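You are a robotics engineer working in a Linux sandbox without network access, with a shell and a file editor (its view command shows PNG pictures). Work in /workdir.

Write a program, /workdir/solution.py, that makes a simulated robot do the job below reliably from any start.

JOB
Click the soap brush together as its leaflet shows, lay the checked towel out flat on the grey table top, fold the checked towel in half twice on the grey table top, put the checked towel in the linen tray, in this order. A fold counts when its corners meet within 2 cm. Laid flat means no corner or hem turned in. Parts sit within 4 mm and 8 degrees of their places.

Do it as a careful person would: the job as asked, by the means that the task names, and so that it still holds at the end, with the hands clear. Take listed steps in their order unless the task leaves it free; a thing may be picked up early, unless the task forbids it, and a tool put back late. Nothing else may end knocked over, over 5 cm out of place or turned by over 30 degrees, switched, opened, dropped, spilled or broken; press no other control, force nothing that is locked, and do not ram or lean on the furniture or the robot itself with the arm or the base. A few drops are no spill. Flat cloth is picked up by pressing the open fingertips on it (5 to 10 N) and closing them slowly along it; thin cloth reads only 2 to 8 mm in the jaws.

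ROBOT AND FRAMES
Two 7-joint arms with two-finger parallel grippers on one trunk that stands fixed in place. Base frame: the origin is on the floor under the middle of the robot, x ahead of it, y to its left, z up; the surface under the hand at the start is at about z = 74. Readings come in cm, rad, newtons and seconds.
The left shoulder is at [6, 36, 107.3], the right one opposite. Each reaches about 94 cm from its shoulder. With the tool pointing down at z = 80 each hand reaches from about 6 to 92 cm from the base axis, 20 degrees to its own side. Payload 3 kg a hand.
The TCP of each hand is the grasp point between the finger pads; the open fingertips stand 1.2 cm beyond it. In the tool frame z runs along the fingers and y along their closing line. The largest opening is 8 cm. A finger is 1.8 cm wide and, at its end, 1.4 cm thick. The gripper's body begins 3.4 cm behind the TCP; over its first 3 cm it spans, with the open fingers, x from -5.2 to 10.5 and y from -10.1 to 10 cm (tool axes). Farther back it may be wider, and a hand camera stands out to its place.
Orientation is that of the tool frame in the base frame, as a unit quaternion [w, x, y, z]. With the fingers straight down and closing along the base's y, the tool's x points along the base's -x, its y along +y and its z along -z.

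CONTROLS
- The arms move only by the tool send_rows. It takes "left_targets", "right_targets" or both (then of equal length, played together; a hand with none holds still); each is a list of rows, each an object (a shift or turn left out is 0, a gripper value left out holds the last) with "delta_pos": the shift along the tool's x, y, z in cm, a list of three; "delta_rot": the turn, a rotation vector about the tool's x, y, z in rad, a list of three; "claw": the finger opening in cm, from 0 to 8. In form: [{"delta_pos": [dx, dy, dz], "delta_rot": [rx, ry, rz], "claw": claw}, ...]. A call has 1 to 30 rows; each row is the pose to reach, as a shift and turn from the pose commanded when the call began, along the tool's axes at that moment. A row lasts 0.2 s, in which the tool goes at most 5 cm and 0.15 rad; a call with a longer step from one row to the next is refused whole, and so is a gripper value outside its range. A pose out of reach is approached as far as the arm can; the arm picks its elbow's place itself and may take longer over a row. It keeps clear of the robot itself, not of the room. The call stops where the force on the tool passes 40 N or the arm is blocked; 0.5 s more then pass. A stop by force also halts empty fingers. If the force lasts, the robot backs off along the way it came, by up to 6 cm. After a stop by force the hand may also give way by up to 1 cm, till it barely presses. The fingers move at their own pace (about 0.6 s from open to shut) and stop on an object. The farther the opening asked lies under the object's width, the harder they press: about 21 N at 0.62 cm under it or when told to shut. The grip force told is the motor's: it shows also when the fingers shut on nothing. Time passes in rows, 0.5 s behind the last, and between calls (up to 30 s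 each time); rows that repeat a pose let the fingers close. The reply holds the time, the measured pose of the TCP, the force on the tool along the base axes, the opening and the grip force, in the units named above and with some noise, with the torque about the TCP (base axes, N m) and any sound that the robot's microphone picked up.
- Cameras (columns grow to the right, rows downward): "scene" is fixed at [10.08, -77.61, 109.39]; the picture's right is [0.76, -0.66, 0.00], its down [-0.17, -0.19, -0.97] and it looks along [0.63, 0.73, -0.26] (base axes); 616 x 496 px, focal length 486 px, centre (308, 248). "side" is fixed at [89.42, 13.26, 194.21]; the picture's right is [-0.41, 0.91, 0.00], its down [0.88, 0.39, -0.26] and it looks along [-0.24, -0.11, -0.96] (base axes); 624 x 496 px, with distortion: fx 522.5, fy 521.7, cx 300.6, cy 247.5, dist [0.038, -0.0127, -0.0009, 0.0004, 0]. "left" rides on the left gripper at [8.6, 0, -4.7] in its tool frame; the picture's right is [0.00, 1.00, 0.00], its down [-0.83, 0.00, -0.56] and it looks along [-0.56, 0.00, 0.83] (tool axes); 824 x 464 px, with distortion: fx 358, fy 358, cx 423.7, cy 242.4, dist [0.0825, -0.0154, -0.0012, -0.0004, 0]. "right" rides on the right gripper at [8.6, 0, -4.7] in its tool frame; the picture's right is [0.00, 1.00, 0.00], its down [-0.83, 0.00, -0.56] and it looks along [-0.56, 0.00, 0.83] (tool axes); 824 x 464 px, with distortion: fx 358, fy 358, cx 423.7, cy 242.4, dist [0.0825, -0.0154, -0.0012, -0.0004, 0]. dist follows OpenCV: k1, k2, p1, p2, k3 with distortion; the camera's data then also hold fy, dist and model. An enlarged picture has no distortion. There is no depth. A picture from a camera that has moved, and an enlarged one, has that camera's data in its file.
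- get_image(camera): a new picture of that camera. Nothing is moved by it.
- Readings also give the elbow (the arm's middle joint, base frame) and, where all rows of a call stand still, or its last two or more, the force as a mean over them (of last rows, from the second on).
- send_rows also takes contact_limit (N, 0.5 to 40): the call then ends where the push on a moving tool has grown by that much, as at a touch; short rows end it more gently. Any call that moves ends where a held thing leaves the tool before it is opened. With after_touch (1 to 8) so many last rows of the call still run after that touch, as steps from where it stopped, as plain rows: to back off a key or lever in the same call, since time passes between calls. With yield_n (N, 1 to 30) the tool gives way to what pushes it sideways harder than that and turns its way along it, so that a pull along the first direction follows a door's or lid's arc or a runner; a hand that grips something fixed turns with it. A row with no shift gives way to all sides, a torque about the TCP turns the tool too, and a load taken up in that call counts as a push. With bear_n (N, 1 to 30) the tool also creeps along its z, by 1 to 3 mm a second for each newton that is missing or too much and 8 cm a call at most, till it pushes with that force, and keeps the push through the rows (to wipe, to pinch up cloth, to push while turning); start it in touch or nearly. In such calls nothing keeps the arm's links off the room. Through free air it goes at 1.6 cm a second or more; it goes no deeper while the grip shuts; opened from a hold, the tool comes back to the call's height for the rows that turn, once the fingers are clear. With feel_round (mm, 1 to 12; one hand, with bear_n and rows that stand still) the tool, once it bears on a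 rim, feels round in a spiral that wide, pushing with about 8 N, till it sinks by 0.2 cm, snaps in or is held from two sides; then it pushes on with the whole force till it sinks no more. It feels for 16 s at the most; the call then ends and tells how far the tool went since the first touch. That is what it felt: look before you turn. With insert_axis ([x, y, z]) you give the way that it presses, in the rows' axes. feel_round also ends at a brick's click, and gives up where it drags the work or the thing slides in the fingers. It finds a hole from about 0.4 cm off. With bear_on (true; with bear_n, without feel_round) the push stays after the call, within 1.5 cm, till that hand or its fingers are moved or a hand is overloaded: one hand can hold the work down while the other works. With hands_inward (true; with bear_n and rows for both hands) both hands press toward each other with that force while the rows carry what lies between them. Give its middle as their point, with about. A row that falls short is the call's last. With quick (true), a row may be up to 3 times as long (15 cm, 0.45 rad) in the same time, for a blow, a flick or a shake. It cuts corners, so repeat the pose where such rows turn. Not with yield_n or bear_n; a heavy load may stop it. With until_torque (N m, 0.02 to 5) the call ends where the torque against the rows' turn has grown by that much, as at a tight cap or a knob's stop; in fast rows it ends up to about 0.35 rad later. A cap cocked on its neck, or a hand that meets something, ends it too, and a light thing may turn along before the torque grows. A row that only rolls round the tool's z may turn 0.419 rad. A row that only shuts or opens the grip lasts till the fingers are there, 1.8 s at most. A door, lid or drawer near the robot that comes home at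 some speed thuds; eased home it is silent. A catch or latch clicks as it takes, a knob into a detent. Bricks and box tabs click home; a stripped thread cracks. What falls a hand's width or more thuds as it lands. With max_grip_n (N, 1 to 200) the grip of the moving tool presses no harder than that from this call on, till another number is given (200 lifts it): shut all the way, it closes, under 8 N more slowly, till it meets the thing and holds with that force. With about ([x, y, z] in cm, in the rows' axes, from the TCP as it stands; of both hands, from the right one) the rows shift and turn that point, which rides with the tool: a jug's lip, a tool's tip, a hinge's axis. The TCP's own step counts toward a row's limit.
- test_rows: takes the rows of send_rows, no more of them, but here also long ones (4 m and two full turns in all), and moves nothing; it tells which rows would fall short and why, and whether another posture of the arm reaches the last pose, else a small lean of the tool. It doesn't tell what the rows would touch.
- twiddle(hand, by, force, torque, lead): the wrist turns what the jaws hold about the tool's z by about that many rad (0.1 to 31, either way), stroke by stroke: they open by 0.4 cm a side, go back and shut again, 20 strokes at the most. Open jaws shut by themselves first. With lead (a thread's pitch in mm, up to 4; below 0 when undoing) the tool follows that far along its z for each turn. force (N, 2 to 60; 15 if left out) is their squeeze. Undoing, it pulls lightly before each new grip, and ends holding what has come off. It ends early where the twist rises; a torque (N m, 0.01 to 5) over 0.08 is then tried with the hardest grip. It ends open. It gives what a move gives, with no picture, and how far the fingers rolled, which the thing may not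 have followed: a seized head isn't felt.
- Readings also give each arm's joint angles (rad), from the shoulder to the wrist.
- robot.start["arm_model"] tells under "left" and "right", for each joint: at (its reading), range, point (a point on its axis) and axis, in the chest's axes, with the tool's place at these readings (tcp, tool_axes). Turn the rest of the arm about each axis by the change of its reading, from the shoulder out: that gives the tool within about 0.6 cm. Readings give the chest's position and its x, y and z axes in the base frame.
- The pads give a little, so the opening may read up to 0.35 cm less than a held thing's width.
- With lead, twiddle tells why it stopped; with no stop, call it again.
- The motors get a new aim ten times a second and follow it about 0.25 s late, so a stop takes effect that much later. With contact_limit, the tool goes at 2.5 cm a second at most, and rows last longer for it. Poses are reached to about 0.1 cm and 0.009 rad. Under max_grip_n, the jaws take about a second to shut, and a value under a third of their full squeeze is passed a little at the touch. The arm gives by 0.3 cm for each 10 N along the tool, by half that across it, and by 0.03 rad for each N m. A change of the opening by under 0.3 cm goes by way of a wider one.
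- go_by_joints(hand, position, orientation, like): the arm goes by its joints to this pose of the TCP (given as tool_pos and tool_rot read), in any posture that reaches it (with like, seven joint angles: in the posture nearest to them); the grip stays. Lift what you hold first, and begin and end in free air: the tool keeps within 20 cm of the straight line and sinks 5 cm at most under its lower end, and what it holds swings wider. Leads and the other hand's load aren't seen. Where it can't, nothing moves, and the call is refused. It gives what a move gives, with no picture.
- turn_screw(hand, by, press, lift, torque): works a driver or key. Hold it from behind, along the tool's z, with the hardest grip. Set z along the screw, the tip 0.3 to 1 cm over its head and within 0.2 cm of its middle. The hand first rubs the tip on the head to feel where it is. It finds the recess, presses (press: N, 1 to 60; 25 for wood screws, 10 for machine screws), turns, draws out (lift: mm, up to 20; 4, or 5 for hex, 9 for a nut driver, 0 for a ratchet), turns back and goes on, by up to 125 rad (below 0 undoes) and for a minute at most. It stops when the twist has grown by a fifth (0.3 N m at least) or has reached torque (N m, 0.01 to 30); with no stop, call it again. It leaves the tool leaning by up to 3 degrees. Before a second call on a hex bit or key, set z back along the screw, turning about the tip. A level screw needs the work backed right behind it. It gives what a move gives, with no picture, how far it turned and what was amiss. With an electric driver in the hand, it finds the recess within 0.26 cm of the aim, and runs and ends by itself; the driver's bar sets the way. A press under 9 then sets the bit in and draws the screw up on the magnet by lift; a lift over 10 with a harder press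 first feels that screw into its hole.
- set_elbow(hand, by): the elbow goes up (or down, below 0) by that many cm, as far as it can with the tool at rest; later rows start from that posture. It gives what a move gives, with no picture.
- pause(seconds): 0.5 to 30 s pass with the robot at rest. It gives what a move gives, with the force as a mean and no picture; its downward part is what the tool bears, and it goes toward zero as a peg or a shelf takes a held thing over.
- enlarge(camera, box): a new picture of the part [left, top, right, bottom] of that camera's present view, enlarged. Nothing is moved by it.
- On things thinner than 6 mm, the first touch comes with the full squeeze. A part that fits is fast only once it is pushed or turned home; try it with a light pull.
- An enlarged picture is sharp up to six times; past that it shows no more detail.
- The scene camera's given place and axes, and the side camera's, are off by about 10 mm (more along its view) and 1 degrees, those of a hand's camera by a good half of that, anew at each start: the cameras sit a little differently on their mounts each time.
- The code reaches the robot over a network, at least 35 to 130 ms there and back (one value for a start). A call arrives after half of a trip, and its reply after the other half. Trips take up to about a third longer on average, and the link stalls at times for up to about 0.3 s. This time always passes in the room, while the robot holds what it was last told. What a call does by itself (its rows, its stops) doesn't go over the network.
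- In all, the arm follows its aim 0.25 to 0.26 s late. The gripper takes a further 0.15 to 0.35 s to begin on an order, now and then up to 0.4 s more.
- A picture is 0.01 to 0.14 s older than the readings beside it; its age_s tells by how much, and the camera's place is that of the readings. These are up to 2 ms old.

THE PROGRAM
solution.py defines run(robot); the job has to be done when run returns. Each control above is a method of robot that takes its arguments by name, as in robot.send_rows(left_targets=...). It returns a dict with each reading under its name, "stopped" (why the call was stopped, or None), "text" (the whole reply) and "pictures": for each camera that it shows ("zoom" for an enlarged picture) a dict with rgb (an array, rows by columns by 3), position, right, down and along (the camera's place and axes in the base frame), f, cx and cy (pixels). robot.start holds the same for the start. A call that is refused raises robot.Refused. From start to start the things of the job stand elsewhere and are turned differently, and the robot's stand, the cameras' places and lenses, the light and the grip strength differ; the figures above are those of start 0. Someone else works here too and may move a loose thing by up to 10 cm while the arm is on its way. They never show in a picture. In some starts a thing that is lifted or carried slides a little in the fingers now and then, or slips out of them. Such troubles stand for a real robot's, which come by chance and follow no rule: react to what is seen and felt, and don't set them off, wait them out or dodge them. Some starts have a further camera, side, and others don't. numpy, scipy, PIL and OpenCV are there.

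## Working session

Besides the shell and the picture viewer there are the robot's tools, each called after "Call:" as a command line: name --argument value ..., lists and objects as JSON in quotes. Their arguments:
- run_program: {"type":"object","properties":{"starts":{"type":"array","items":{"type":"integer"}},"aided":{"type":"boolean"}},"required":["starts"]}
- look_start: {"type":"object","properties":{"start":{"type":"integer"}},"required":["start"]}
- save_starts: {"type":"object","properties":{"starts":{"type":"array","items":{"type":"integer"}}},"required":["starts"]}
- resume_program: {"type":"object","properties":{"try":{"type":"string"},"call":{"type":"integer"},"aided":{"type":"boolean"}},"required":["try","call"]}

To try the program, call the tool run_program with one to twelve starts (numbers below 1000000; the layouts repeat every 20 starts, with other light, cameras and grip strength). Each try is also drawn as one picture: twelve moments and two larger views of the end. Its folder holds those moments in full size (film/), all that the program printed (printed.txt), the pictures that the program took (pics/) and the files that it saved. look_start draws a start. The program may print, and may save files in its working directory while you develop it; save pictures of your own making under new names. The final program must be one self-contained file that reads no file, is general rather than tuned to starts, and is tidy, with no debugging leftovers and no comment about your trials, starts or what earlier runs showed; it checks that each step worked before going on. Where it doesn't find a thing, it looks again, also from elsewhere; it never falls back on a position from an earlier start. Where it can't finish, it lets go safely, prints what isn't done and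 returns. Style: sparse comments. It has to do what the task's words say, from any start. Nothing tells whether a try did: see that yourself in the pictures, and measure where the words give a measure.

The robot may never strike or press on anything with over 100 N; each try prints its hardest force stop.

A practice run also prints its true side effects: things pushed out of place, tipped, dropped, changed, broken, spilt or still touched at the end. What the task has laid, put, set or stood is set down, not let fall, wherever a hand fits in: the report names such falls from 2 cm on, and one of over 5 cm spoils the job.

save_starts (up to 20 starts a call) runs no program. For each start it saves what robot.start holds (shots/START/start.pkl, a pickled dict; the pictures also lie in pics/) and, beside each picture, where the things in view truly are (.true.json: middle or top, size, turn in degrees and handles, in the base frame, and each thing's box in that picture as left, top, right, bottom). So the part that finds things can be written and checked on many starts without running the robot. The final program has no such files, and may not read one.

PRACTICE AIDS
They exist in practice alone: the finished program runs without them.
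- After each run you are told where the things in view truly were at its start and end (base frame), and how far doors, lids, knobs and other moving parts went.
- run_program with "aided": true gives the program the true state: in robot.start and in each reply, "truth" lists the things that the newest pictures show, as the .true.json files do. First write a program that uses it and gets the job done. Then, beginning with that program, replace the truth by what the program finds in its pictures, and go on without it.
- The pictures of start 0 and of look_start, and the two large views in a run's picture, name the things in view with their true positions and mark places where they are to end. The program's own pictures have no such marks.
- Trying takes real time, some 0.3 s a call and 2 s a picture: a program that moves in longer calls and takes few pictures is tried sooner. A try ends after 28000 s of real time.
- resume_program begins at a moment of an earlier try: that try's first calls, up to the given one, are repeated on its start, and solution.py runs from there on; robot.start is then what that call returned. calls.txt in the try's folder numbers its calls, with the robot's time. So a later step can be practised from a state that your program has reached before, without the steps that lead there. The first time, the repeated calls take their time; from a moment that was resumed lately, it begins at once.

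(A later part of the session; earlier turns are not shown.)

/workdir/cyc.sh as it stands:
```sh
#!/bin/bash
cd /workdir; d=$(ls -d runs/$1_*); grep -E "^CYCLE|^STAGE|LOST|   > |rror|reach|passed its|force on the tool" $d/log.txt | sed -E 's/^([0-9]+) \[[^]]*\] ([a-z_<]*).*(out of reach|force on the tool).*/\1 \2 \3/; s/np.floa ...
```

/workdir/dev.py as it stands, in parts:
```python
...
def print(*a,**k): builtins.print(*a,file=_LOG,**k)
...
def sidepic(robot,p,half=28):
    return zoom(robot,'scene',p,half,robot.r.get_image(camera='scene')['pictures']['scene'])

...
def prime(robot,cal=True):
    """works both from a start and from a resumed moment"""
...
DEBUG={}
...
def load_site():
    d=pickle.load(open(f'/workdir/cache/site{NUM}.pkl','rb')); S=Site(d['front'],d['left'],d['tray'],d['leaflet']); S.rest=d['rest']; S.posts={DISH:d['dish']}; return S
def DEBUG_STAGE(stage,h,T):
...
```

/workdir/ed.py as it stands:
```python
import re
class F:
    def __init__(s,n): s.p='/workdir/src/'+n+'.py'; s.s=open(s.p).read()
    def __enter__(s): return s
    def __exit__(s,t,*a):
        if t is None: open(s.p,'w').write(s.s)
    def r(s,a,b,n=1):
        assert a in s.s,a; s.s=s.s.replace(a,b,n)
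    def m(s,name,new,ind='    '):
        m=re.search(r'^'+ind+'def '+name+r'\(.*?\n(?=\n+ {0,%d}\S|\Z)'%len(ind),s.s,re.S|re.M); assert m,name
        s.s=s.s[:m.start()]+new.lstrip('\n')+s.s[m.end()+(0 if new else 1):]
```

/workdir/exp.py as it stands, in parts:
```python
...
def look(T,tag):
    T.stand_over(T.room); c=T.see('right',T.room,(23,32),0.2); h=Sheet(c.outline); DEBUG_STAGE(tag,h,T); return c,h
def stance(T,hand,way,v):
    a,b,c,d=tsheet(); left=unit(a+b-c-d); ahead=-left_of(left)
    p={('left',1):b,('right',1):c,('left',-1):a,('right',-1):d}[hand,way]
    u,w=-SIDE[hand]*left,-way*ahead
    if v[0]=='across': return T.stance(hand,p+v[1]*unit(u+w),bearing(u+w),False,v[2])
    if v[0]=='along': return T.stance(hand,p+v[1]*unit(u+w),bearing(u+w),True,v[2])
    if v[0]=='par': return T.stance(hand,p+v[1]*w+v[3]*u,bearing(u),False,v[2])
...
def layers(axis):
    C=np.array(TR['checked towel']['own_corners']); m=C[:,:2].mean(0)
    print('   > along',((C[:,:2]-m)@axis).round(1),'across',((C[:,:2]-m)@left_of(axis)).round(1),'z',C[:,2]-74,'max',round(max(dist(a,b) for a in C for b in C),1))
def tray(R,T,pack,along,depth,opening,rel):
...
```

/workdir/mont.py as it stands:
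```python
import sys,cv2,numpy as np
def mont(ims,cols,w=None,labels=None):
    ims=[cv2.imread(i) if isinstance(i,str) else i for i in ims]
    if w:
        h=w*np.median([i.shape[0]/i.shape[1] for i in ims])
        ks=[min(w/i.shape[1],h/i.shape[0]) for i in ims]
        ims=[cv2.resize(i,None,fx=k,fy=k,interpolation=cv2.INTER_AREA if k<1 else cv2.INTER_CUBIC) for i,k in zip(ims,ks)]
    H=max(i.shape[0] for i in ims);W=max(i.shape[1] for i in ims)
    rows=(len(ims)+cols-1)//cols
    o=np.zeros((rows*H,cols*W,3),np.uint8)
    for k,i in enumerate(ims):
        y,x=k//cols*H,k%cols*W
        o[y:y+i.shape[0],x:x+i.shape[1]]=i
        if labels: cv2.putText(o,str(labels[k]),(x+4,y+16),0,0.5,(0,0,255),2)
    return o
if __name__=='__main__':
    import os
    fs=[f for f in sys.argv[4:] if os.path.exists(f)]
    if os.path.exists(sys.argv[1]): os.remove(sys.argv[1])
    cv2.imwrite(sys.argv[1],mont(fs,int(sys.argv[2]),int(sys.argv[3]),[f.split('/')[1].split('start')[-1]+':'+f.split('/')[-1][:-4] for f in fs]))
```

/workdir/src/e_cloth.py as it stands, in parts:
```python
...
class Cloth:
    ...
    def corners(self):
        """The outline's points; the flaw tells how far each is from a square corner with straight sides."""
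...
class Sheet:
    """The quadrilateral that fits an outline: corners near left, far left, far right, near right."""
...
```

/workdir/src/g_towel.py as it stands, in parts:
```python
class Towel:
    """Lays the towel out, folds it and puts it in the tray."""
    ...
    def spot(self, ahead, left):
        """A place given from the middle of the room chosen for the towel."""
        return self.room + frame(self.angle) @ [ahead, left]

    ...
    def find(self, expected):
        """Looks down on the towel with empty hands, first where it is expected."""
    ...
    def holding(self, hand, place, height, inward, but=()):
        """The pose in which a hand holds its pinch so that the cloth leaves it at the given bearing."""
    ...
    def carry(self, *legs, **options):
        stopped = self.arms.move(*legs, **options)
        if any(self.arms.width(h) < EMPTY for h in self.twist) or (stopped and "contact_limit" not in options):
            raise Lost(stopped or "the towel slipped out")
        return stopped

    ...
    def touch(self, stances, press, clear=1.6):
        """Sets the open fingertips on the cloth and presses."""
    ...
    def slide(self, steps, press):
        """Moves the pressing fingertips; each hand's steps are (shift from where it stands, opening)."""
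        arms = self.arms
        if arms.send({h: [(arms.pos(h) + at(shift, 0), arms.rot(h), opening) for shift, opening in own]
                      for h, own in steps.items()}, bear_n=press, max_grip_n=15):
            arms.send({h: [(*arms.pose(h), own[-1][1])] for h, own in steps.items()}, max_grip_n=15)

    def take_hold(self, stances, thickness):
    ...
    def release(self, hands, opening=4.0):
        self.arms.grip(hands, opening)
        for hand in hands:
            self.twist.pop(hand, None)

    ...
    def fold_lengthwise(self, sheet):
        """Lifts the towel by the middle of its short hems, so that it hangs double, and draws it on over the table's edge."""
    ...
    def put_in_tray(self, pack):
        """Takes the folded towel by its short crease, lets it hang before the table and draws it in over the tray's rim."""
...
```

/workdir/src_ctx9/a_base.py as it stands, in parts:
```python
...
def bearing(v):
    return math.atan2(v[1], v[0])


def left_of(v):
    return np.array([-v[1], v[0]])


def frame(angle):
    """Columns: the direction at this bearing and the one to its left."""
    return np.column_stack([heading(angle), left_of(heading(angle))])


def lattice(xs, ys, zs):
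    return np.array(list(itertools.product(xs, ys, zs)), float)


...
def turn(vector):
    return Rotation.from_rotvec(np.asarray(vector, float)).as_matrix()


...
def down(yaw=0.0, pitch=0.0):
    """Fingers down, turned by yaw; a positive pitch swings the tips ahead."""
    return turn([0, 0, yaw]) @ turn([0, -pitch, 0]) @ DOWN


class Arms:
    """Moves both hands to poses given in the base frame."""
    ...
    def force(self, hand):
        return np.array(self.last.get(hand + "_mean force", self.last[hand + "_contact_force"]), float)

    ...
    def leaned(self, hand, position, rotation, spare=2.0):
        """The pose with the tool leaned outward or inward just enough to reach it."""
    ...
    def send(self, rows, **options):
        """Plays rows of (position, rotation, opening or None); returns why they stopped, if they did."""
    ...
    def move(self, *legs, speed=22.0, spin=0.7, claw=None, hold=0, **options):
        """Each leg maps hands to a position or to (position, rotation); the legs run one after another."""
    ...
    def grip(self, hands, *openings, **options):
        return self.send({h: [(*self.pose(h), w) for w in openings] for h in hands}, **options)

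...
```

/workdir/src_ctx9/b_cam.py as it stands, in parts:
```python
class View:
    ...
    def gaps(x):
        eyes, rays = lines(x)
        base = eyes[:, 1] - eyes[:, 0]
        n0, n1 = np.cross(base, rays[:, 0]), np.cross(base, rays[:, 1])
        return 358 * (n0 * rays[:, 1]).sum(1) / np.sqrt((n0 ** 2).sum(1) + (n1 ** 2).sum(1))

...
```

View /workdir/v/a.jpg

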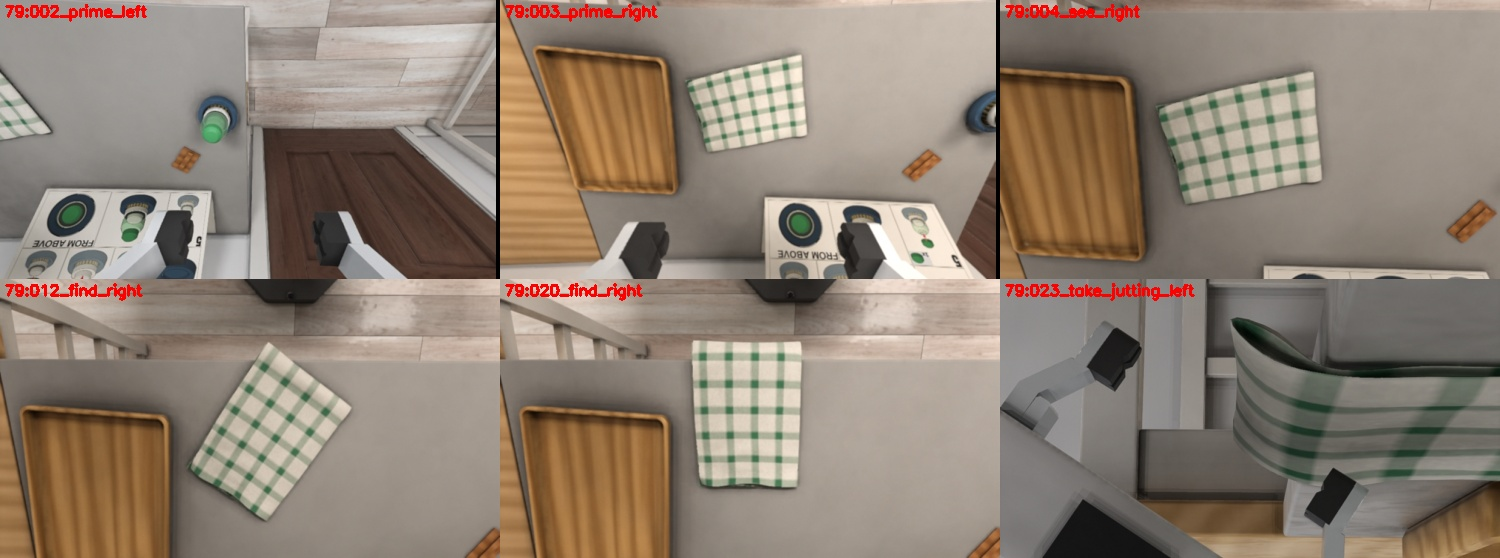

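```bash
cd /workdir && grep take_jutting runs/120_start79/log.txt | cut -c1-260 | head -3; python3 -c "
import json
for f in ('120_start79/d/023_take_jutting_left','118_start79/d/049_take_jutting_left'):
    print(json.load(open('runs/'+f+'.json'))['last']['right_joint angles'])
import pickle; print(pickle.load(open('shots/0/start.pkl','rb'))['arm_model']['right'])"
```

```text
22 [52|433.8] take_jutting<put_in_tray r:[47.7,-15.2,74.6] w7.96 g0 F[0,0,0]
24 [54|434.7] take_jutting<put_in_tray r:[47.8,-15.2,74.4] w7.96 g0 F[0,0,0] right hand out of reach, approached as far as the arm can: row 1 (row 1: joint 6 at its end (1 is at the shoul
    self.take_jutting(hand, crease)
[1.361, 0.864, -0.756, 2.615, -0.188, -0.574, -0.475]
[-0.031, 0.63, 0.421, 2.283, -2.41, 0.604, 1.004]
{'at': [0.53442, -0.03962, 0.09687, 2.1951, 0.00454, 0.98611, 0.62867], 'range': [[-2.86234, 2.86234], [-1.72788, 1.72788], [-2.86234, 2.86234], [0.10472, 3.03687], [-2.86234, 2.86234], [-0.57596, 3.12414], [-3.64774, 2.07694]], 'point': [[6.0, -36.0, 0.0], [6.0, -36.0, 0.0], [4.92, -36.64, 31.58], [11.57, -31.77, 31.9], [41.13, -10.23, 17.58], [41.13, -10.23, 17.58], [48.25, -5.06, 6.88]], 'axis': [[0.0, 0.0, 1.0], [-0.5093, 0.8606, 0.0], [-0.0342, -0.0202, 0.9992], [-0.5901, 0.8073, -0.0038], [0.6744, 0.4904, -0.552], [-0.5881, 0.8088, 0.0], [0.0, -0.0001, -1.0]], 'slides': [False, False, False, False, False, False, False], 'tcp': [48.25, -5.06, -3.12], 'tool_axes': [[-1.0, 0.0, 0.0], [0.0, 1.0, -0.0001], [0.0, -0.0001, -1.0]]}
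```

```bash
cd /workdir && cat > solution.py <<'EOF'
exec(open('/workdir/dev.py').read())
@guarded
def run(robot):
    A=Arms(robot); A.move({'left':(np.array([50,66,112.]),down())})
    for front,tl,tx in [(32,-31,21),(32,-29,19),(37,-32,22),(42,-39,32),(42,-16,24),(47,-31,25),(47,-13,26),(52,-21,31),(52,-28,22)]:
        y=tl+42.5; out=[]
        def pose(a,h,t,op=8.0): r=turn([0,-t,0])@down(math.pi/2); return np.array([front+a,y,74+h])-op/2*r[:,1]-TIP*r[:,2],r
        A.go('right',A.leaned('right',np.array([front+9,y,114.]),down(0,-0.2)))
        for legs in ([pose(-6,19,0),pose(-7,3,0),pose(-6.8,-2.8,0.58)],[pose(-4.6,-3.8,.72),pose(-2.7,-3.5,.72)],[pose(-1.9,-1.5,.72),pose(-1.7,.7,.72),pose(-1.5,.8,.72,0)]):
            A.go('right',*legs); out+=[l[:150] for l in A.last['text'].split('\n') if 'reach' in l or 'stop' in l]
        j=np.round(A.last['right_joint angles'],1)
        A.go('right',*(A.leaned('right',*p) for p in(pose(2,12,0,0),pose(18,27,0,0),(np.array([front-9,tl-11,102.]),down(1.57)),(np.array([front-9,tl-11,82.]),down(1.57))))); out+=[l[:150] for l in A.last['text'].split('\n') if 'reach' in l or 'stop' in l]; j2=np.round(A.last['right_joint angles'],1)
        A.go('right',A.leaned('right',np.array([front+tx+10,tl-11,81.]),down(1.57))); out+=[l[:150] for l in A.last['text'].split('\n') if 'reach' in l or 'stop' in l]
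        print(front,y,j,j2,out); A.go('right',(np.array([58,-40,112.]),down()))
EOF
```

```text
(no output)
```

Call:
run_program --starts '[19]' --aided true

```text
start 19: the program ran to its end; ended at 224 s after 64 calls; force stops 0; side effects: none; picture: runs/121_start19/film.png
truly, at the start (base frame, cm): brush dish middle [82.0, 11.7, 75.0], turned 114.0 degrees; bristle head middle [58.4, 31.6, 76.1], turned -90.0 degrees; brush seal middle [83.3, 28.8, 74.9], turned -125.0 degrees; soap chamber middle [70.7, 13.5, 76.2], turned 113.0 degrees; push top middle [62.0, 24.0, 74.9], turned 41.0 degrees; checked towel middle [72.6, -1.7, 75.9], its own corners [[69.1, 10.2, 74.1], [76.8, 2.4, 74.1], [79.7, -0.7, 74.1], [63.7, -15.9, 74.1]], 24% lying open; grey table top top [82.8, -4.8, 74.0], turned -90.0 degrees; linen tray top [73.9, -39.5, 74.6], turned -94.0 degrees; linen tray middle [73.9, -39.5, 75.4], turned -94.0 degrees; ring rest middle [83.3, 28.8, 74.3], turned -125.0 degrees
truly, at the end (base frame, cm): brush dish middle [82.0, 11.7, 75.0], turned 114.0 degrees; bristle head middle [58.4, 31.6, 76.1], turned -90.0 degrees; brush seal middle [83.3, 28.8, 74.9], turned -125.0 degrees; soap chamber middle [70.7, 13.5, 76.2], turned 113.0 degrees; push top middle [62.0, 24.0, 74.9], turned 41.0 degrees; checked towel middle [72.6, -1.7, 75.9], its own corners [[69.1, 10.2, 74.1], [76.8, 2.4, 74.1], [79.7, -0.7, 74.1], [63.7, -15.9, 74.1]], 24% lying open; grey table top top [82.8, -4.8, 74.0], turned -90.0 degrees; linen tray top [73.9, -39.5, 74.6], turned -94.0 degrees; linen tray middle [73.9, -39.5, 75.4], turned -94.0 degrees
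```

```bash
cd /workdir && cat runs/121_start19/log.txt | sed 's/right hand out of reach, approached as far as the arm can//g'
```

```text
32 11.5 [ 1.5  0.6 -0.3  2.2 -1.3  0.5  1. ] [ 0.3 -0.1 -0.7  2.9 -0.   0.9 -1.9] [": row 1 (row 1: the arm would meet the robot's body; short by 0.5 cm and 0.052 rad)"]
32 13.5 [ 2.2  0.9 -0.9  2.3 -0.3  0.2  0.3] [ 0.7 -0.1 -1.   3.  -0.1  0.9 -1.7] [": row 21 (row 21: the arm would meet the robot's body; short by 0.3 cm and 0.052 rad)", ": row 1 (row 1: the arm would meet the robot's body; short by 0.6 cm and 0.07 rad)"]
37 10.5 [ 2.2  1.  -0.9  2.3  0.1  0.  -0.1] [ 1.  -0.5 -1.6  2.9 -0.8  0.9 -1.3] []
42 3.5 [ 2.   1.  -0.8  2.4  0.6 -0.2 -0.6] [ 0.9 -0.3 -1.6  2.9 -0.7  0.4 -1.6] []
42 26.5 [ 2.   1.4 -1.   1.6  0.6  0.5 -0.4] [ 1.7 -0.4 -1.6  2.9 -0.9  0.6 -0.6] []
47 11.5 [ 2.   1.2 -0.9  2.1  0.8  0.1 -0.8] [ 0.4  0.  -0.6  2.9  0.   0.2 -1.8] []
47 29.5 [ 1.6  1.2 -0.6  1.4 -0.3  0.5  0.1] [ 0.7  0.  -0.3  2.9  0.1  0.2 -1.3] []
52 21.5 [ 1.6  1.1 -0.7  1.7 -0.3  0.3  0. ] [ 0.5  0.1 -0.3  2.8  0.1  0.2 -1.6] []
52 14.5 [ 1.7  1.1 -0.8  1.9 -0.2  0.1 -0.1] [ 0.5  0.1 -0.5  2.8  0.2  0.3 -1.8] []
```

```bash
cd /workdir && cat > e2.py <<'EOF'
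from ed import F
with F('g_towel') as f:
    f.r('''0.17 - self.angle
        end = lattice((-15, 2), (-LONG / 2,), (0,)) @ turn([0, 0, self.angle + veer]).T
        left = next((k for k in np.arange(0, 5, 0.5)
                     if self.site.gaps(end + at(self.spot(brink + 22, k), TABLE)).min() > 3), 5)''','''-0.17 - self.angle
        end = np.array([[-15, 0, 0], [-6.5, -3.5, 0], [2, 0, 0]]) - [0, LONG / 2, 0]
        end = end @ turn([0, 0, self.angle + veer]).T
        left = next((k for k in np.arange(-1, 6, 0.25)
                     if self.site.gaps(end + at(self.spot(brink + 22, k), TABLE)).min() > 1.2), 6)''')
    f.m('fold_across','''
    def fold_across(self, strip):
        """Sweeps the doubled towel's right end up against a resting fingertip and lays it over onto the left end."""
        hand, inward = "right", bearing(strip.left)

        def rolled(pose, roll):
            return pose[0], turn(at(roll * strip.ahead, 0)) @ pose[1], *pose[2:]

        start, end = strip.corners[2:].mean(0), strip.corners[:2].mean(0)
        stances = (self.stance(hand, start + (4.5 - w / 2) * strip.left, inward, True, w) for w in (6.5, 5.5, 5.0))
        stances = {hand: next((rolled(s, 0.035) for s in stances if s), None)}
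        self.touch(stances, 6, 3)
        wide = stances[hand][3]
        self.slide({hand: [((wide - w) / 2 * strip.left, w) for w in (*np.arange(wide - 0.5, 0.9, -0.5), 1.0)]}, 6)
        self.arms.grip([hand], 0, max_grip_n=16)
        self.take_hold(stances, ALL_PLIES)
        path = (42, 5, 0), (35, 12, 0), (26, 16, 0.05), (14, 12, 0.1), (6.7, 5, 0.1), (4.2, 2, 0.1)
        self.carry(*({hand: rolled(self.holding(hand, end - short * strip.left, height, inward), roll)}
                     for short, height, roll in path), speed=13)
        self.release([hand], 6.0)
''')
    f.r('''arms, hand = self.arms, "right"
        middle, nose, length, width = pack.middle, pack.left, pack.lengths.mean(), pack.widths.mean()
        goal = np.array([self.site.front - JUT + length / 2, middle[1] - 3])''','''arms, hand = self.arms, "left"
        middle, nose, length, width = pack.middle, -pack.left, pack.lengths.mean(), pack.widths.mean()
        goal = np.array([self.site.front - JUT + length / 2, middle[1] + 3])''')
    f.r('push = left_of(nose)','push = -left_of(nose)')
    f.r('''            self.touch({hand: stance}, 2, 2.5)''','''            arms.go("right", self.aside("right"))
            self.touch({hand: stance}, 2, 2.5)''')
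    f.r('pose(*p, 0.72)} for p in ((-4.6, -3.8), (-2.7, -3.5))','pose(*p, 0.66)} for p in ((-4.6, -3.8), (-2.8, -3.6))')
    f.r('pose(*p, 0.72)','pose(*p, 0.66)'); f.r('0.8, 0.72, w','0.8, 0.66, w'); f.r('(-7, 3, 0), (-6.8, -2.8, 0.58)','(-6.5, 3, 0), (-6.2, -2.7, 0.55)')
    f.m('aside','''
    def aside(self, hand):
        return np.array([52, SIDE[hand] * max(46, SIDE[hand] * self.room[1] + 56), TABLE + 38]), down()
''')
with F('e_cloth') as f:
    f.r('1.15, 4.0','1.15, 3.9')
EOF
python3 e2.py; cat > solution.py <<'EOF'
exec(open('/workdir/dev.py').read()); exec(open('/workdir/exp.py').read())
@guarded
def run(robot):
    SHOW.clear(); R,A,E=prime(robot); T=Towel(A,E,load_site())
    DEBUG['pic']=lambda:sidepic(R,A.pos('right')-1*UP,9)
    h=Sheet(T.see('right',T.room,(23,32),0.2).outline); DEBUG_STAGE(0,h,T)
    T.fold_lengthwise(h); h=Sheet(T.find(T.room).outline); DEBUG_STAGE(1,h,T); print('   > ',h.corners.round(1).tolist())
    T.fold_across(h); h=Sheet(T.find(T.spot(0,14)).outline); DEBUG_STAGE(2,h,T); layers(h.left)
    T.put_in_tray(h); h=Sheet(T.find(T.site.tray[0]).outline); DEBUG_STAGE(2,h,T); layers(h.left); print('   > in',((h.corners-T.site.tray[0])@frame(T.site.tray[1])).round(1).tolist())
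EOF
```

```text
(no output)
```

Call:
resume_program --try "084_start79" --call 198 --aided true

```text
start 79: the program ran to its end; ended at 445 s after 56 calls; force stops 0; side effects: none; picture: runs/122_start79/film.png
truly, at the start (base frame, cm): brush dish middle [82.0, 11.7, 75.0], turned 114.0 degrees; bristle head middle [58.4, 31.6, 76.1], turned -90.0 degrees; brush seal middle [83.3, 28.8, 74.9], turned -125.0 degrees; soap chamber middle [70.7, 13.5, 76.2], turned 113.0 degrees; push top middle [62.0, 24.0, 74.9], turned 41.0 degrees; checked towel middle [72.6, -1.7, 75.9], its own corners [[69.1, 10.2, 74.1], [76.8, 2.4, 74.1], [79.7, -0.7, 74.1], [63.6, -15.9, 74.1]], 24% lying open; grey table top top [82.7, -4.8, 74.0], turned -90.0 degrees; linen tray top [73.9, -39.5, 74.6], turned -94.0 degrees; ring rest middle [83.3, 28.8, 74.3], turned -125.0 degrees; linen tray middle [73.9, -39.5, 75.4], turned -94.0 degrees
truly, at the end (base frame, cm): brush dish middle [70.4, 38.1, 75.0], turned 109.0 degrees; bristle head middle [70.3, 38.2, 76.9], turned -91.0 degrees; brush seal middle [70.3, 38.2, 77.9], turned -124.0 degrees; soap chamber middle [70.3, 38.2, 80.4], turned 170.0 degrees; push top middle [70.3, 38.2, 82.9], turned 41.0 degrees; checked towel middle [61.3, 12.9, 74.4], its own corners [[71.4, 25.7, 74.5], [71.1, 25.8, 74.5], [62.8, 20.3, 74.7], [48.5, 10.7, 74.1]], 30% lying open; grey table top top [82.7, -4.8, 74.0], turned -90.0 degrees; linen tray top [73.9, -39.5, 74.6], turned -94.0 degrees; ring rest middle [83.3, 28.8, 74.3], turned -125.0 degrees
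```

```bash
cd /workdir && ./cyc.sh 122; python3 mont.py v/a.jpg 3 450 $(ls runs/122_start79/d/*.png | tail -n 9)
```

```text
STAGE 0 @004 mid[-2. -1.] L[47.3 46.3] W[32.7 33.4] r0.7 b0.7 a1.000 open 0.97;pinched l 0.25 r 0.25;left 0.5;STAGE 1 @015 mid[-3. 1.] L[47.6 47.5] W[16.8 16.9] r0.8 b0.5 a0.514 open 0.51 PAIRS [-0.2 -0.3] [-0.3 -0.1]; [[63.5, 25.1], [80.1, 22.2], [71.8, -24.6], [55.1, -21.7]];pinched r 1.11;STAGE 2 @026 open 0.3;along [ 9.4 9. -0.6 -17.8] across [ 1.2 1.4 -0.1 -2.4] z [0.5 0.5 0.7 1.5] max 27.5;pivot [-2.1 4.8];swung 231 [ 2.1 -4.6];pivot [0.1 5.9];swung 206 [-1.5 -1.8];pinched r 0.03; T.put_in_tray(h); h=Sheet(T.find(T.site.tray[0]).outline); DEBUG_STAGE(2,h,T); layers(h.left); print(' > in',((h.corners-T.site.tray[0])@frame(T.site.tray[1])).round(1).tolist());
```

View /workdir/v/a.jpg

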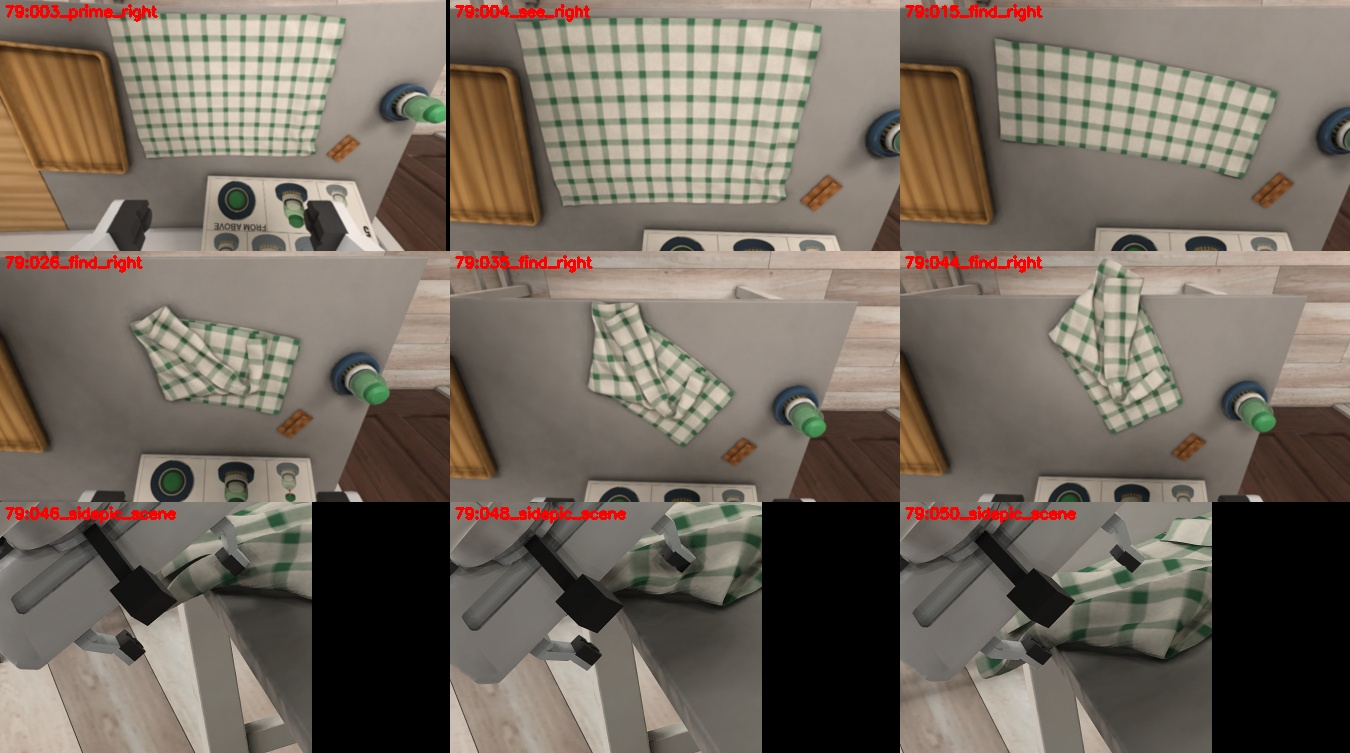

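```bash
cd /workdir && cat > e2.py <<'EOF'
from ed import F
with F('g_towel') as f:
    f.r('''        stances = (self.stance(hand, start + (4.5 - w / 2) * strip.left, inward, True, w) for w in (6.5, 5.5, 5.0))''',
    '''        bite = BITES[self.misses % len(BITES)]
        stances = (self.stance(hand, start + (bite - gap) / 2 * strip.left, inward, True, bite + gap) for gap in (2, 1, 0.5))''')
    f.r('''        self.take_hold(stances, ALL_PLIES)
        path = (42, 5, 0), (35, 12, 0), (26, 16, 0.05), (14, 12, 0.1), (6.7, 5, 0.1), (4.2, 2, 0.1)''','''        self.take_hold(stances, FOUR_PLIES)
        path = (42, 5, 0), (35, 12, 0), (26, 16, 0.05), (14, 12, 0.1), (bite + 2.2, 5, 0.1), (0.6 * bite + 1.5, 2, 0.1)''')
    f.r('math.pi / 2)}, ALL_PLIES)','math.pi / 2)}, FOUR_PLIES)')
    f.r('if self.misses < 3 and sheet.fits','if self.misses < 5 and sheet.fits')
with F('e_cloth') as f:
    f.r('ALL_PLIES = 0.07, (0.11, 1.7), (0.31, 1.7)','FOUR_PLIES = 0.07, (0.11, 1.7), (0.33, 0.85)\nBITES = (4.5, 5.3, 3.9, 4.9, 5.8)')
EOF
python3 e2.py; cat > solution.py <<'EOF'
exec(open('/workdir/dev.py').read()); exec(open('/workdir/exp.py').read())
@guarded
def run(robot):
    SHOW.clear(); R,A,E=prime(robot); T=Towel(A,E,load_site())
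    DEBUG['pic']=lambda:sidepic(R,A.pos('right')-1*UP,9)
    h=Sheet(T.see('right',T.room,(23,32),0.2).outline)
    for T.misses in range(4):
        try: T.fold_across(h); break
        except Lost: h=Sheet(T.find(T.room).outline); DEBUG_STAGE(1,h,T)
    h=Sheet(T.find(T.spot(0,14)).outline); DEBUG_STAGE(2,h,T); layers(h.left)
    T.put_in_tray(h); h=Sheet(T.find(T.site.tray[0]).outline); DEBUG_STAGE(2,h,T); layers(h.left); print('   > in',((h.corners-T.site.tray[0])@frame(T.site.tray[1])).round(1).tolist())
EOF
```

```text
(no output)
```

Call:
resume_program --try "122_start79" --call 213 --aided true

```text
start 79: the program ran to its end; ended at 445 s after 45 calls; force stops 0; side effects: check towel is still touched; picture: runs/123_start79/film.png
truly, at the start (base frame, cm): brush dish middle [82.0, 11.7, 75.0], turned 114.0 degrees; bristle head middle [58.4, 31.6, 76.1], turned -90.0 degrees; brush seal middle [83.3, 28.8, 74.9], turned -125.0 degrees; soap chamber middle [70.7, 13.5, 76.2], turned 113.0 degrees; push top middle [62.0, 24.0, 74.9], turned 41.0 degrees; checked towel middle [72.6, -1.7, 75.9], its own corners [[69.1, 10.2, 74.1], [76.8, 2.4, 74.1], [79.7, -0.7, 74.1], [63.6, -15.9, 74.1]], 24% lying open; grey table top top [82.7, -4.8, 74.0], turned -90.0 degrees; linen tray top [73.9, -39.5, 74.6], turned -94.0 degrees; ring rest middle [83.3, 28.8, 74.3], turned -125.0 degrees; linen tray middle [73.9, -39.5, 75.4], turned -94.0 degrees
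truly, at the end (base frame, cm): brush dish middle [70.4, 38.1, 75.0], turned 109.0 degrees; bristle head middle [70.3, 38.2, 76.9], turned -91.0 degrees; brush seal middle [70.3, 38.2, 77.9], turned -124.0 degrees; soap chamber middle [70.3, 38.2, 80.4], turned 170.0 degrees; push top middle [70.3, 38.2, 82.9], turned 41.0 degrees; checked towel middle [60.2, 15.4, 74.4], its own corners [[71.3, 23.0, 74.5], [71.0, 23.2, 74.6], [73.5, 22.4, 74.8], [70.0, 22.3, 75.9]], 26% lying open; grey table top top [82.7, -4.8, 74.0], turned -90.0 degrees; linen tray top [73.9, -39.5, 74.6], turned -94.0 degrees; ring rest middle [83.3, 28.8, 74.3], turned -125.0 degrees
```

```bash
cd /workdir && ./cyc.sh 123; python3 mont.py v/a.jpg 3 450 $(ls runs/123_start79/d/*.png | tail -n 9)
```

```text
pinched r 0.82;STAGE 2 @015 mid[-1. 13.] L[25.6 24.4] W[17.7 17.2] r1.2 b1.0 a0.274 open 0.26 SPREAD 3.8 [-0.2 -0.5 2.1 -1.4];along [-0.2 -0.5 2.1 -1.4] across [ 0.2 0.4 -0.2 -0.5] z [0.5 0.6 0.6 1.9] max 3.8;pivot [-4.3 6.5];swung 213 [ 4.2 -2.7];pivot [-5.6 6.5];swung 179 [0.8 0. ];pinched r 0.33; T.put_in_tray(h); h=Sheet(T.find(T.site.tray[0]).outline); DEBUG_STAGE(2,h,T); layers(h.left); print(' > in',((h.corners-T.site.tray[0])@frame(T.site.tray[1])).round(1).tolist());
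```

View /workdir/v/a.jpg

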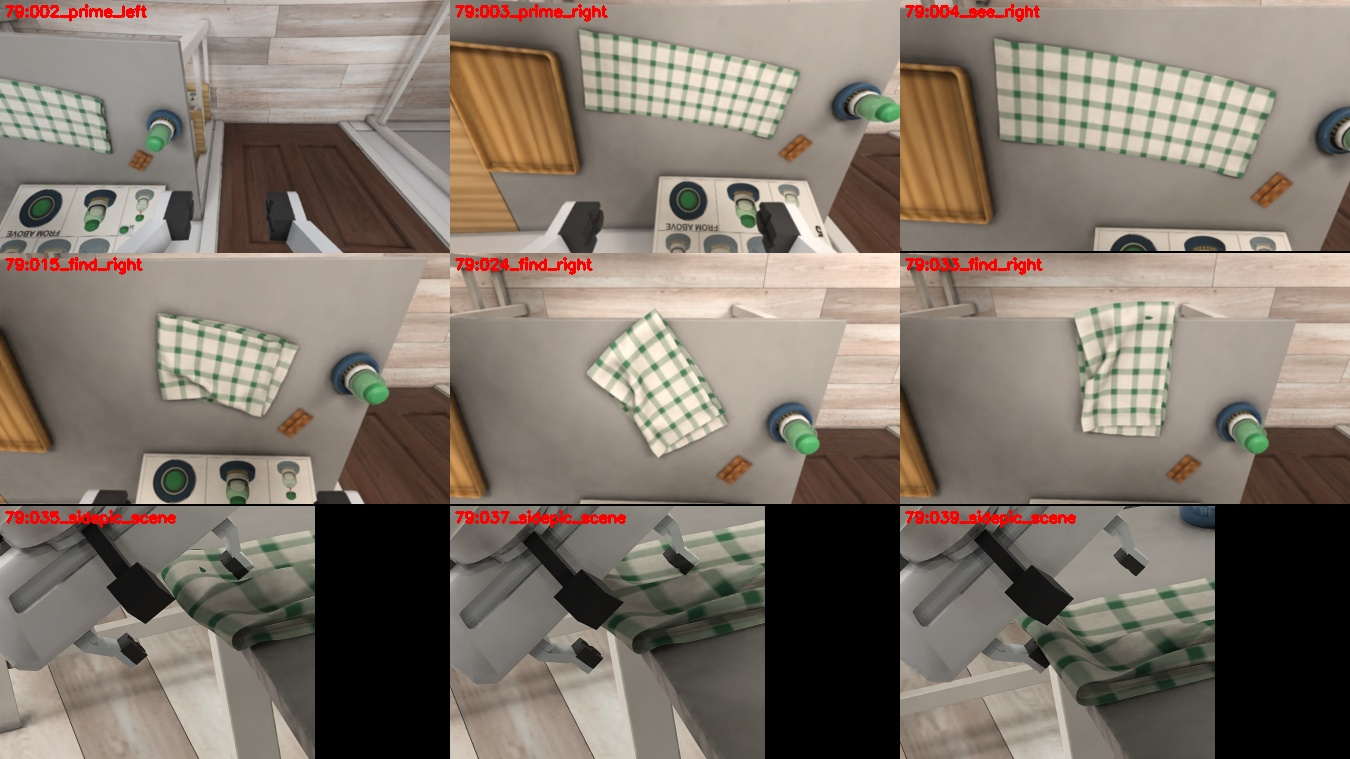

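```bash
cd /workdir && cat > e2.py <<'EOF'
from ed import F
with F('g_towel') as f:
    f.r('self.take_hold(stances, FOUR_PLIES)','self.take_hold(stances, DOUBLE_RIDGE)')
with F('e_cloth') as f:
    f.r('FOUR_PLIES = 0.07, (0.11, 1.7), (0.33, 0.85)','DOUBLE_RIDGE, FOUR_PLIES = 0.07, (0.11, 1.7), (0.34, 0.6), (0.25, 0.7)')
EOF
python3 e2.py
```

```text
(no output)
```

Call:
resume_program --try "122_start79" --call 213 --aided true

```text
start 79: the program ran to its end; ended at 466 s after 55 calls; force stops 0; side effects: check towel is still touched; picture: runs/124_start79/film.png
truly, at the start (base frame, cm): brush dish middle [82.0, 11.7, 75.0], turned 114.0 degrees; bristle head middle [58.4, 31.6, 76.1], turned -90.0 degrees; brush seal middle [83.3, 28.8, 74.9], turned -125.0 degrees; soap chamber middle [70.7, 13.5, 76.2], turned 113.0 degrees; push top middle [62.0, 24.0, 74.9], turned 41.0 degrees; checked towel middle [72.6, -1.7, 75.9], its own corners [[69.1, 10.2, 74.1], [76.8, 2.4, 74.1], [79.7, -0.7, 74.1], [63.6, -15.9, 74.1]], 24% lying open; grey table top top [82.7, -4.8, 74.0], turned -90.0 degrees; linen tray top [73.9, -39.5, 74.6], turned -94.0 degrees; ring rest middle [83.3, 28.8, 74.3], turned -125.0 degrees; linen tray middle [73.9, -39.5, 75.4], turned -94.0 degrees
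truly, at the end (base frame, cm): brush dish middle [70.4, 38.1, 75.0], turned 109.0 degrees; bristle head middle [70.3, 38.2, 76.9], turned -91.0 degrees; brush seal middle [70.3, 38.2, 77.9], turned -124.0 degrees; soap chamber middle [70.3, 38.2, 80.4], turned 170.0 degrees; push top middle [70.3, 38.2, 82.9], turned 41.0 degrees; checked towel middle [60.2, 14.9, 74.5], its own corners [[71.8, 22.5, 74.5], [71.6, 22.6, 74.5], [63.3, 21.6, 74.8], [62.8, 20.4, 74.7]], 25% lying open; grey table top top [82.7, -4.8, 74.0], turned -90.0 degrees; linen tray top [73.9, -39.5, 74.6], turned -94.0 degrees; ring rest middle [83.3, 28.8, 74.3], turned -125.0 degrees
```

```bash
cd /workdir && ./cyc.sh 124; python3 mont.py v/a.jpg 3 450 $(ls runs/124_start79/d/*.png | tail -n 9)
```

```text
pinched r 0.81;STAGE 1 @014 mid[-3. 1.] L[47.1 47.4] W[16.8 16.6] r1.1 b0.5 a0.506 open 0.5 PAIRS [-0.2 -0.3] [-0.2 -0.3];pinched r 0.37;STAGE 2 @025 mid[-1. 13.] L[23.4 23.4] W[17.5 17.1] r1.0 b0.6 a0.258 open 0.25 PAIRS [-0.3 -0.3] [-1.1 0.6];along [ 4.5 4.1 -4.1 -4.5] across [ 0.8 1. -0.3 -1.5] z [0.5 0.5 1. 0.7] max 9.2;pivot [-4.4 6.7];swung 214 [ 4.3 -2.6];pivot [-5.8 6.5];swung 179 [ 0.8 -0. ];pinched r 1.18; T.put_in_tray(h); h=Sheet(T.find(T.site.tray[0]).outline); DEBUG_STAGE(2,h,T); layers(h.left); print(' > in',((h.corners-T.site.tray[0])@frame(T.site.tray[1])).round(1).tolist());
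```

View /workdir/v/a.jpg

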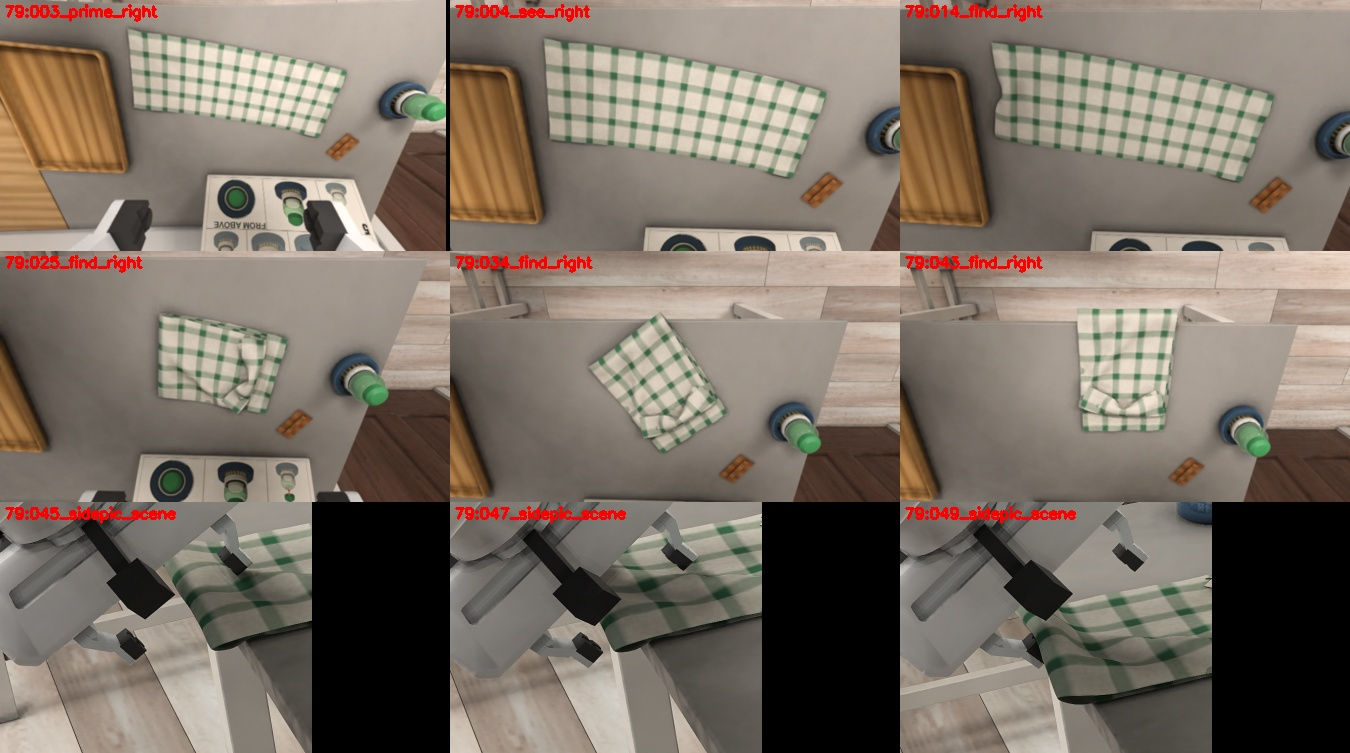

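```bash
cd /workdir && cat >> exp.py <<'EOF'
def jut(R,T,y,under,close,pics=(4,2,0)):
    A=T.arms; hand='right'; P=np.array([T.site.front-2,y,74.5])
    def pose(a,h,t,op=8.0): r=turn([0,-t,0])@down(math.pi/2); return np.array([T.site.front+a,y,74+h])-op/2*r[:,1]-TIP*r[:,2],r
    pic=lambda:T.eyes.look('left',P+lattice((-4.5,4.5),(-1,1),(-4,4)))
    A.go('left',A.leaned('left',np.array([T.site.front+0,y+40,85]),down(-1.57,0.78)),claw=8)
    T.carry(*({hand:pose(*p)} for p in((-6,9,0),(-6.5,3,0),(-6.2,-2.7,0.55))),claw={hand:8})
    for leg in under: T.carry(*({hand:pose(*p)} for p in leg),speed=8); pic()
    w0=8
    for w1 in pics:
        A.send({hand:[(*pose(*close(w),w),w) for w in np.arange(w0-0.5,w1-0.1,-0.5)]},max_grip_n=16); w0=w1; pic()
    A.grip([hand],0,max_grip_n=16); print('   > w',A.width(hand),A.force(hand)); T.twist[hand]=math.pi/2
EOF
cat > solution.py <<'EOF'
exec(open('/workdir/dev.py').read()); exec(open('/workdir/exp.py').read())
@guarded
def run(robot):
    SHOW.clear(); R,A,E=prime(robot); T=Towel(A,E,load_site())
    jut(R,T,14.7,[[(-4.6,-3.8,.66),(-2.8,-3.6,.66)],[(-1.9,-1.5,.66)],[(-1.7,.7,.66)]],lambda w:(-1.5,0.8,0.66))
EOF
```

```text
(no output)
```

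Call:
resume_program --try "124_start79" --call 256 --aided true

```text
start 79: the program ran to its end; ended at 473 s after 18 calls; force stops 0; side effects: check towel is still touched; picture: runs/125_start79/film.png
truly, at the start (base frame, cm): brush dish middle [82.0, 11.7, 75.0], turned 114.0 degrees; bristle head middle [58.4, 31.6, 76.1], turned -90.0 degrees; brush seal middle [83.3, 28.8, 74.9], turned -125.0 degrees; soap chamber middle [70.7, 13.5, 76.2], turned 113.0 degrees; push top middle [62.0, 24.0, 74.9], turned 41.0 degrees; checked towel middle [72.6, -1.7, 75.9], its own corners [[69.1, 10.2, 74.1], [76.8, 2.4, 74.1], [79.7, -0.7, 74.1], [63.6, -15.9, 74.1]], 24% lying open; grey table top top [82.7, -4.8, 74.0], turned -90.0 degrees; linen tray top [73.9, -39.5, 74.6], turned -94.0 degrees; ring rest middle [83.3, 28.8, 74.3], turned -125.0 degrees; linen tray middle [73.9, -39.5, 75.4], turned -94.0 degrees
truly, at the end (base frame, cm): brush dish middle [70.4, 38.1, 75.0], turned 109.0 degrees; bristle head middle [70.3, 38.2, 76.9], turned -91.0 degrees; brush seal middle [70.3, 38.2, 77.9], turned -124.0 degrees; soap chamber middle [70.3, 38.2, 80.4], turned 170.0 degrees; push top middle [70.3, 38.2, 82.9], turned 41.0 degrees; checked towel middle [59.6, 14.9, 74.6], its own corners [[71.4, 22.4, 74.5], [71.1, 22.5, 74.5], [62.8, 21.6, 74.8], [62.3, 20.4, 74.7]], 24% lying open; grey table top top [82.7, -4.8, 74.0], turned -90.0 degrees; linen tray top [73.9, -39.5, 74.6], turned -94.0 degrees; ring rest middle [83.3, 28.8, 74.3], turned -125.0 degrees
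```

```bash
cd /workdir && ./cyc.sh 125; cat flipv.py | head -5; python3 mont.py v/a.jpg 3 450 $(ls runs/125_start79/d/*jut*.png | tac) && python3 -c "
import cv2; cv2.imwrite('v/a.jpg',cv2.imread('v/a.jpg')[::-1,::-1])"
```

```text
w 0.4 [ 0.93 -0.13 4.41];
import sys,glob,cv2,os
for r in sys.argv[1:]:
    for f in glob.glob(f'runs/{r}_*/d/*gather_left.png'):
        cv2.imwrite(f[:-4]+'f.png',cv2.imread(f)[::-1,::-1]); os.remove(f)
```

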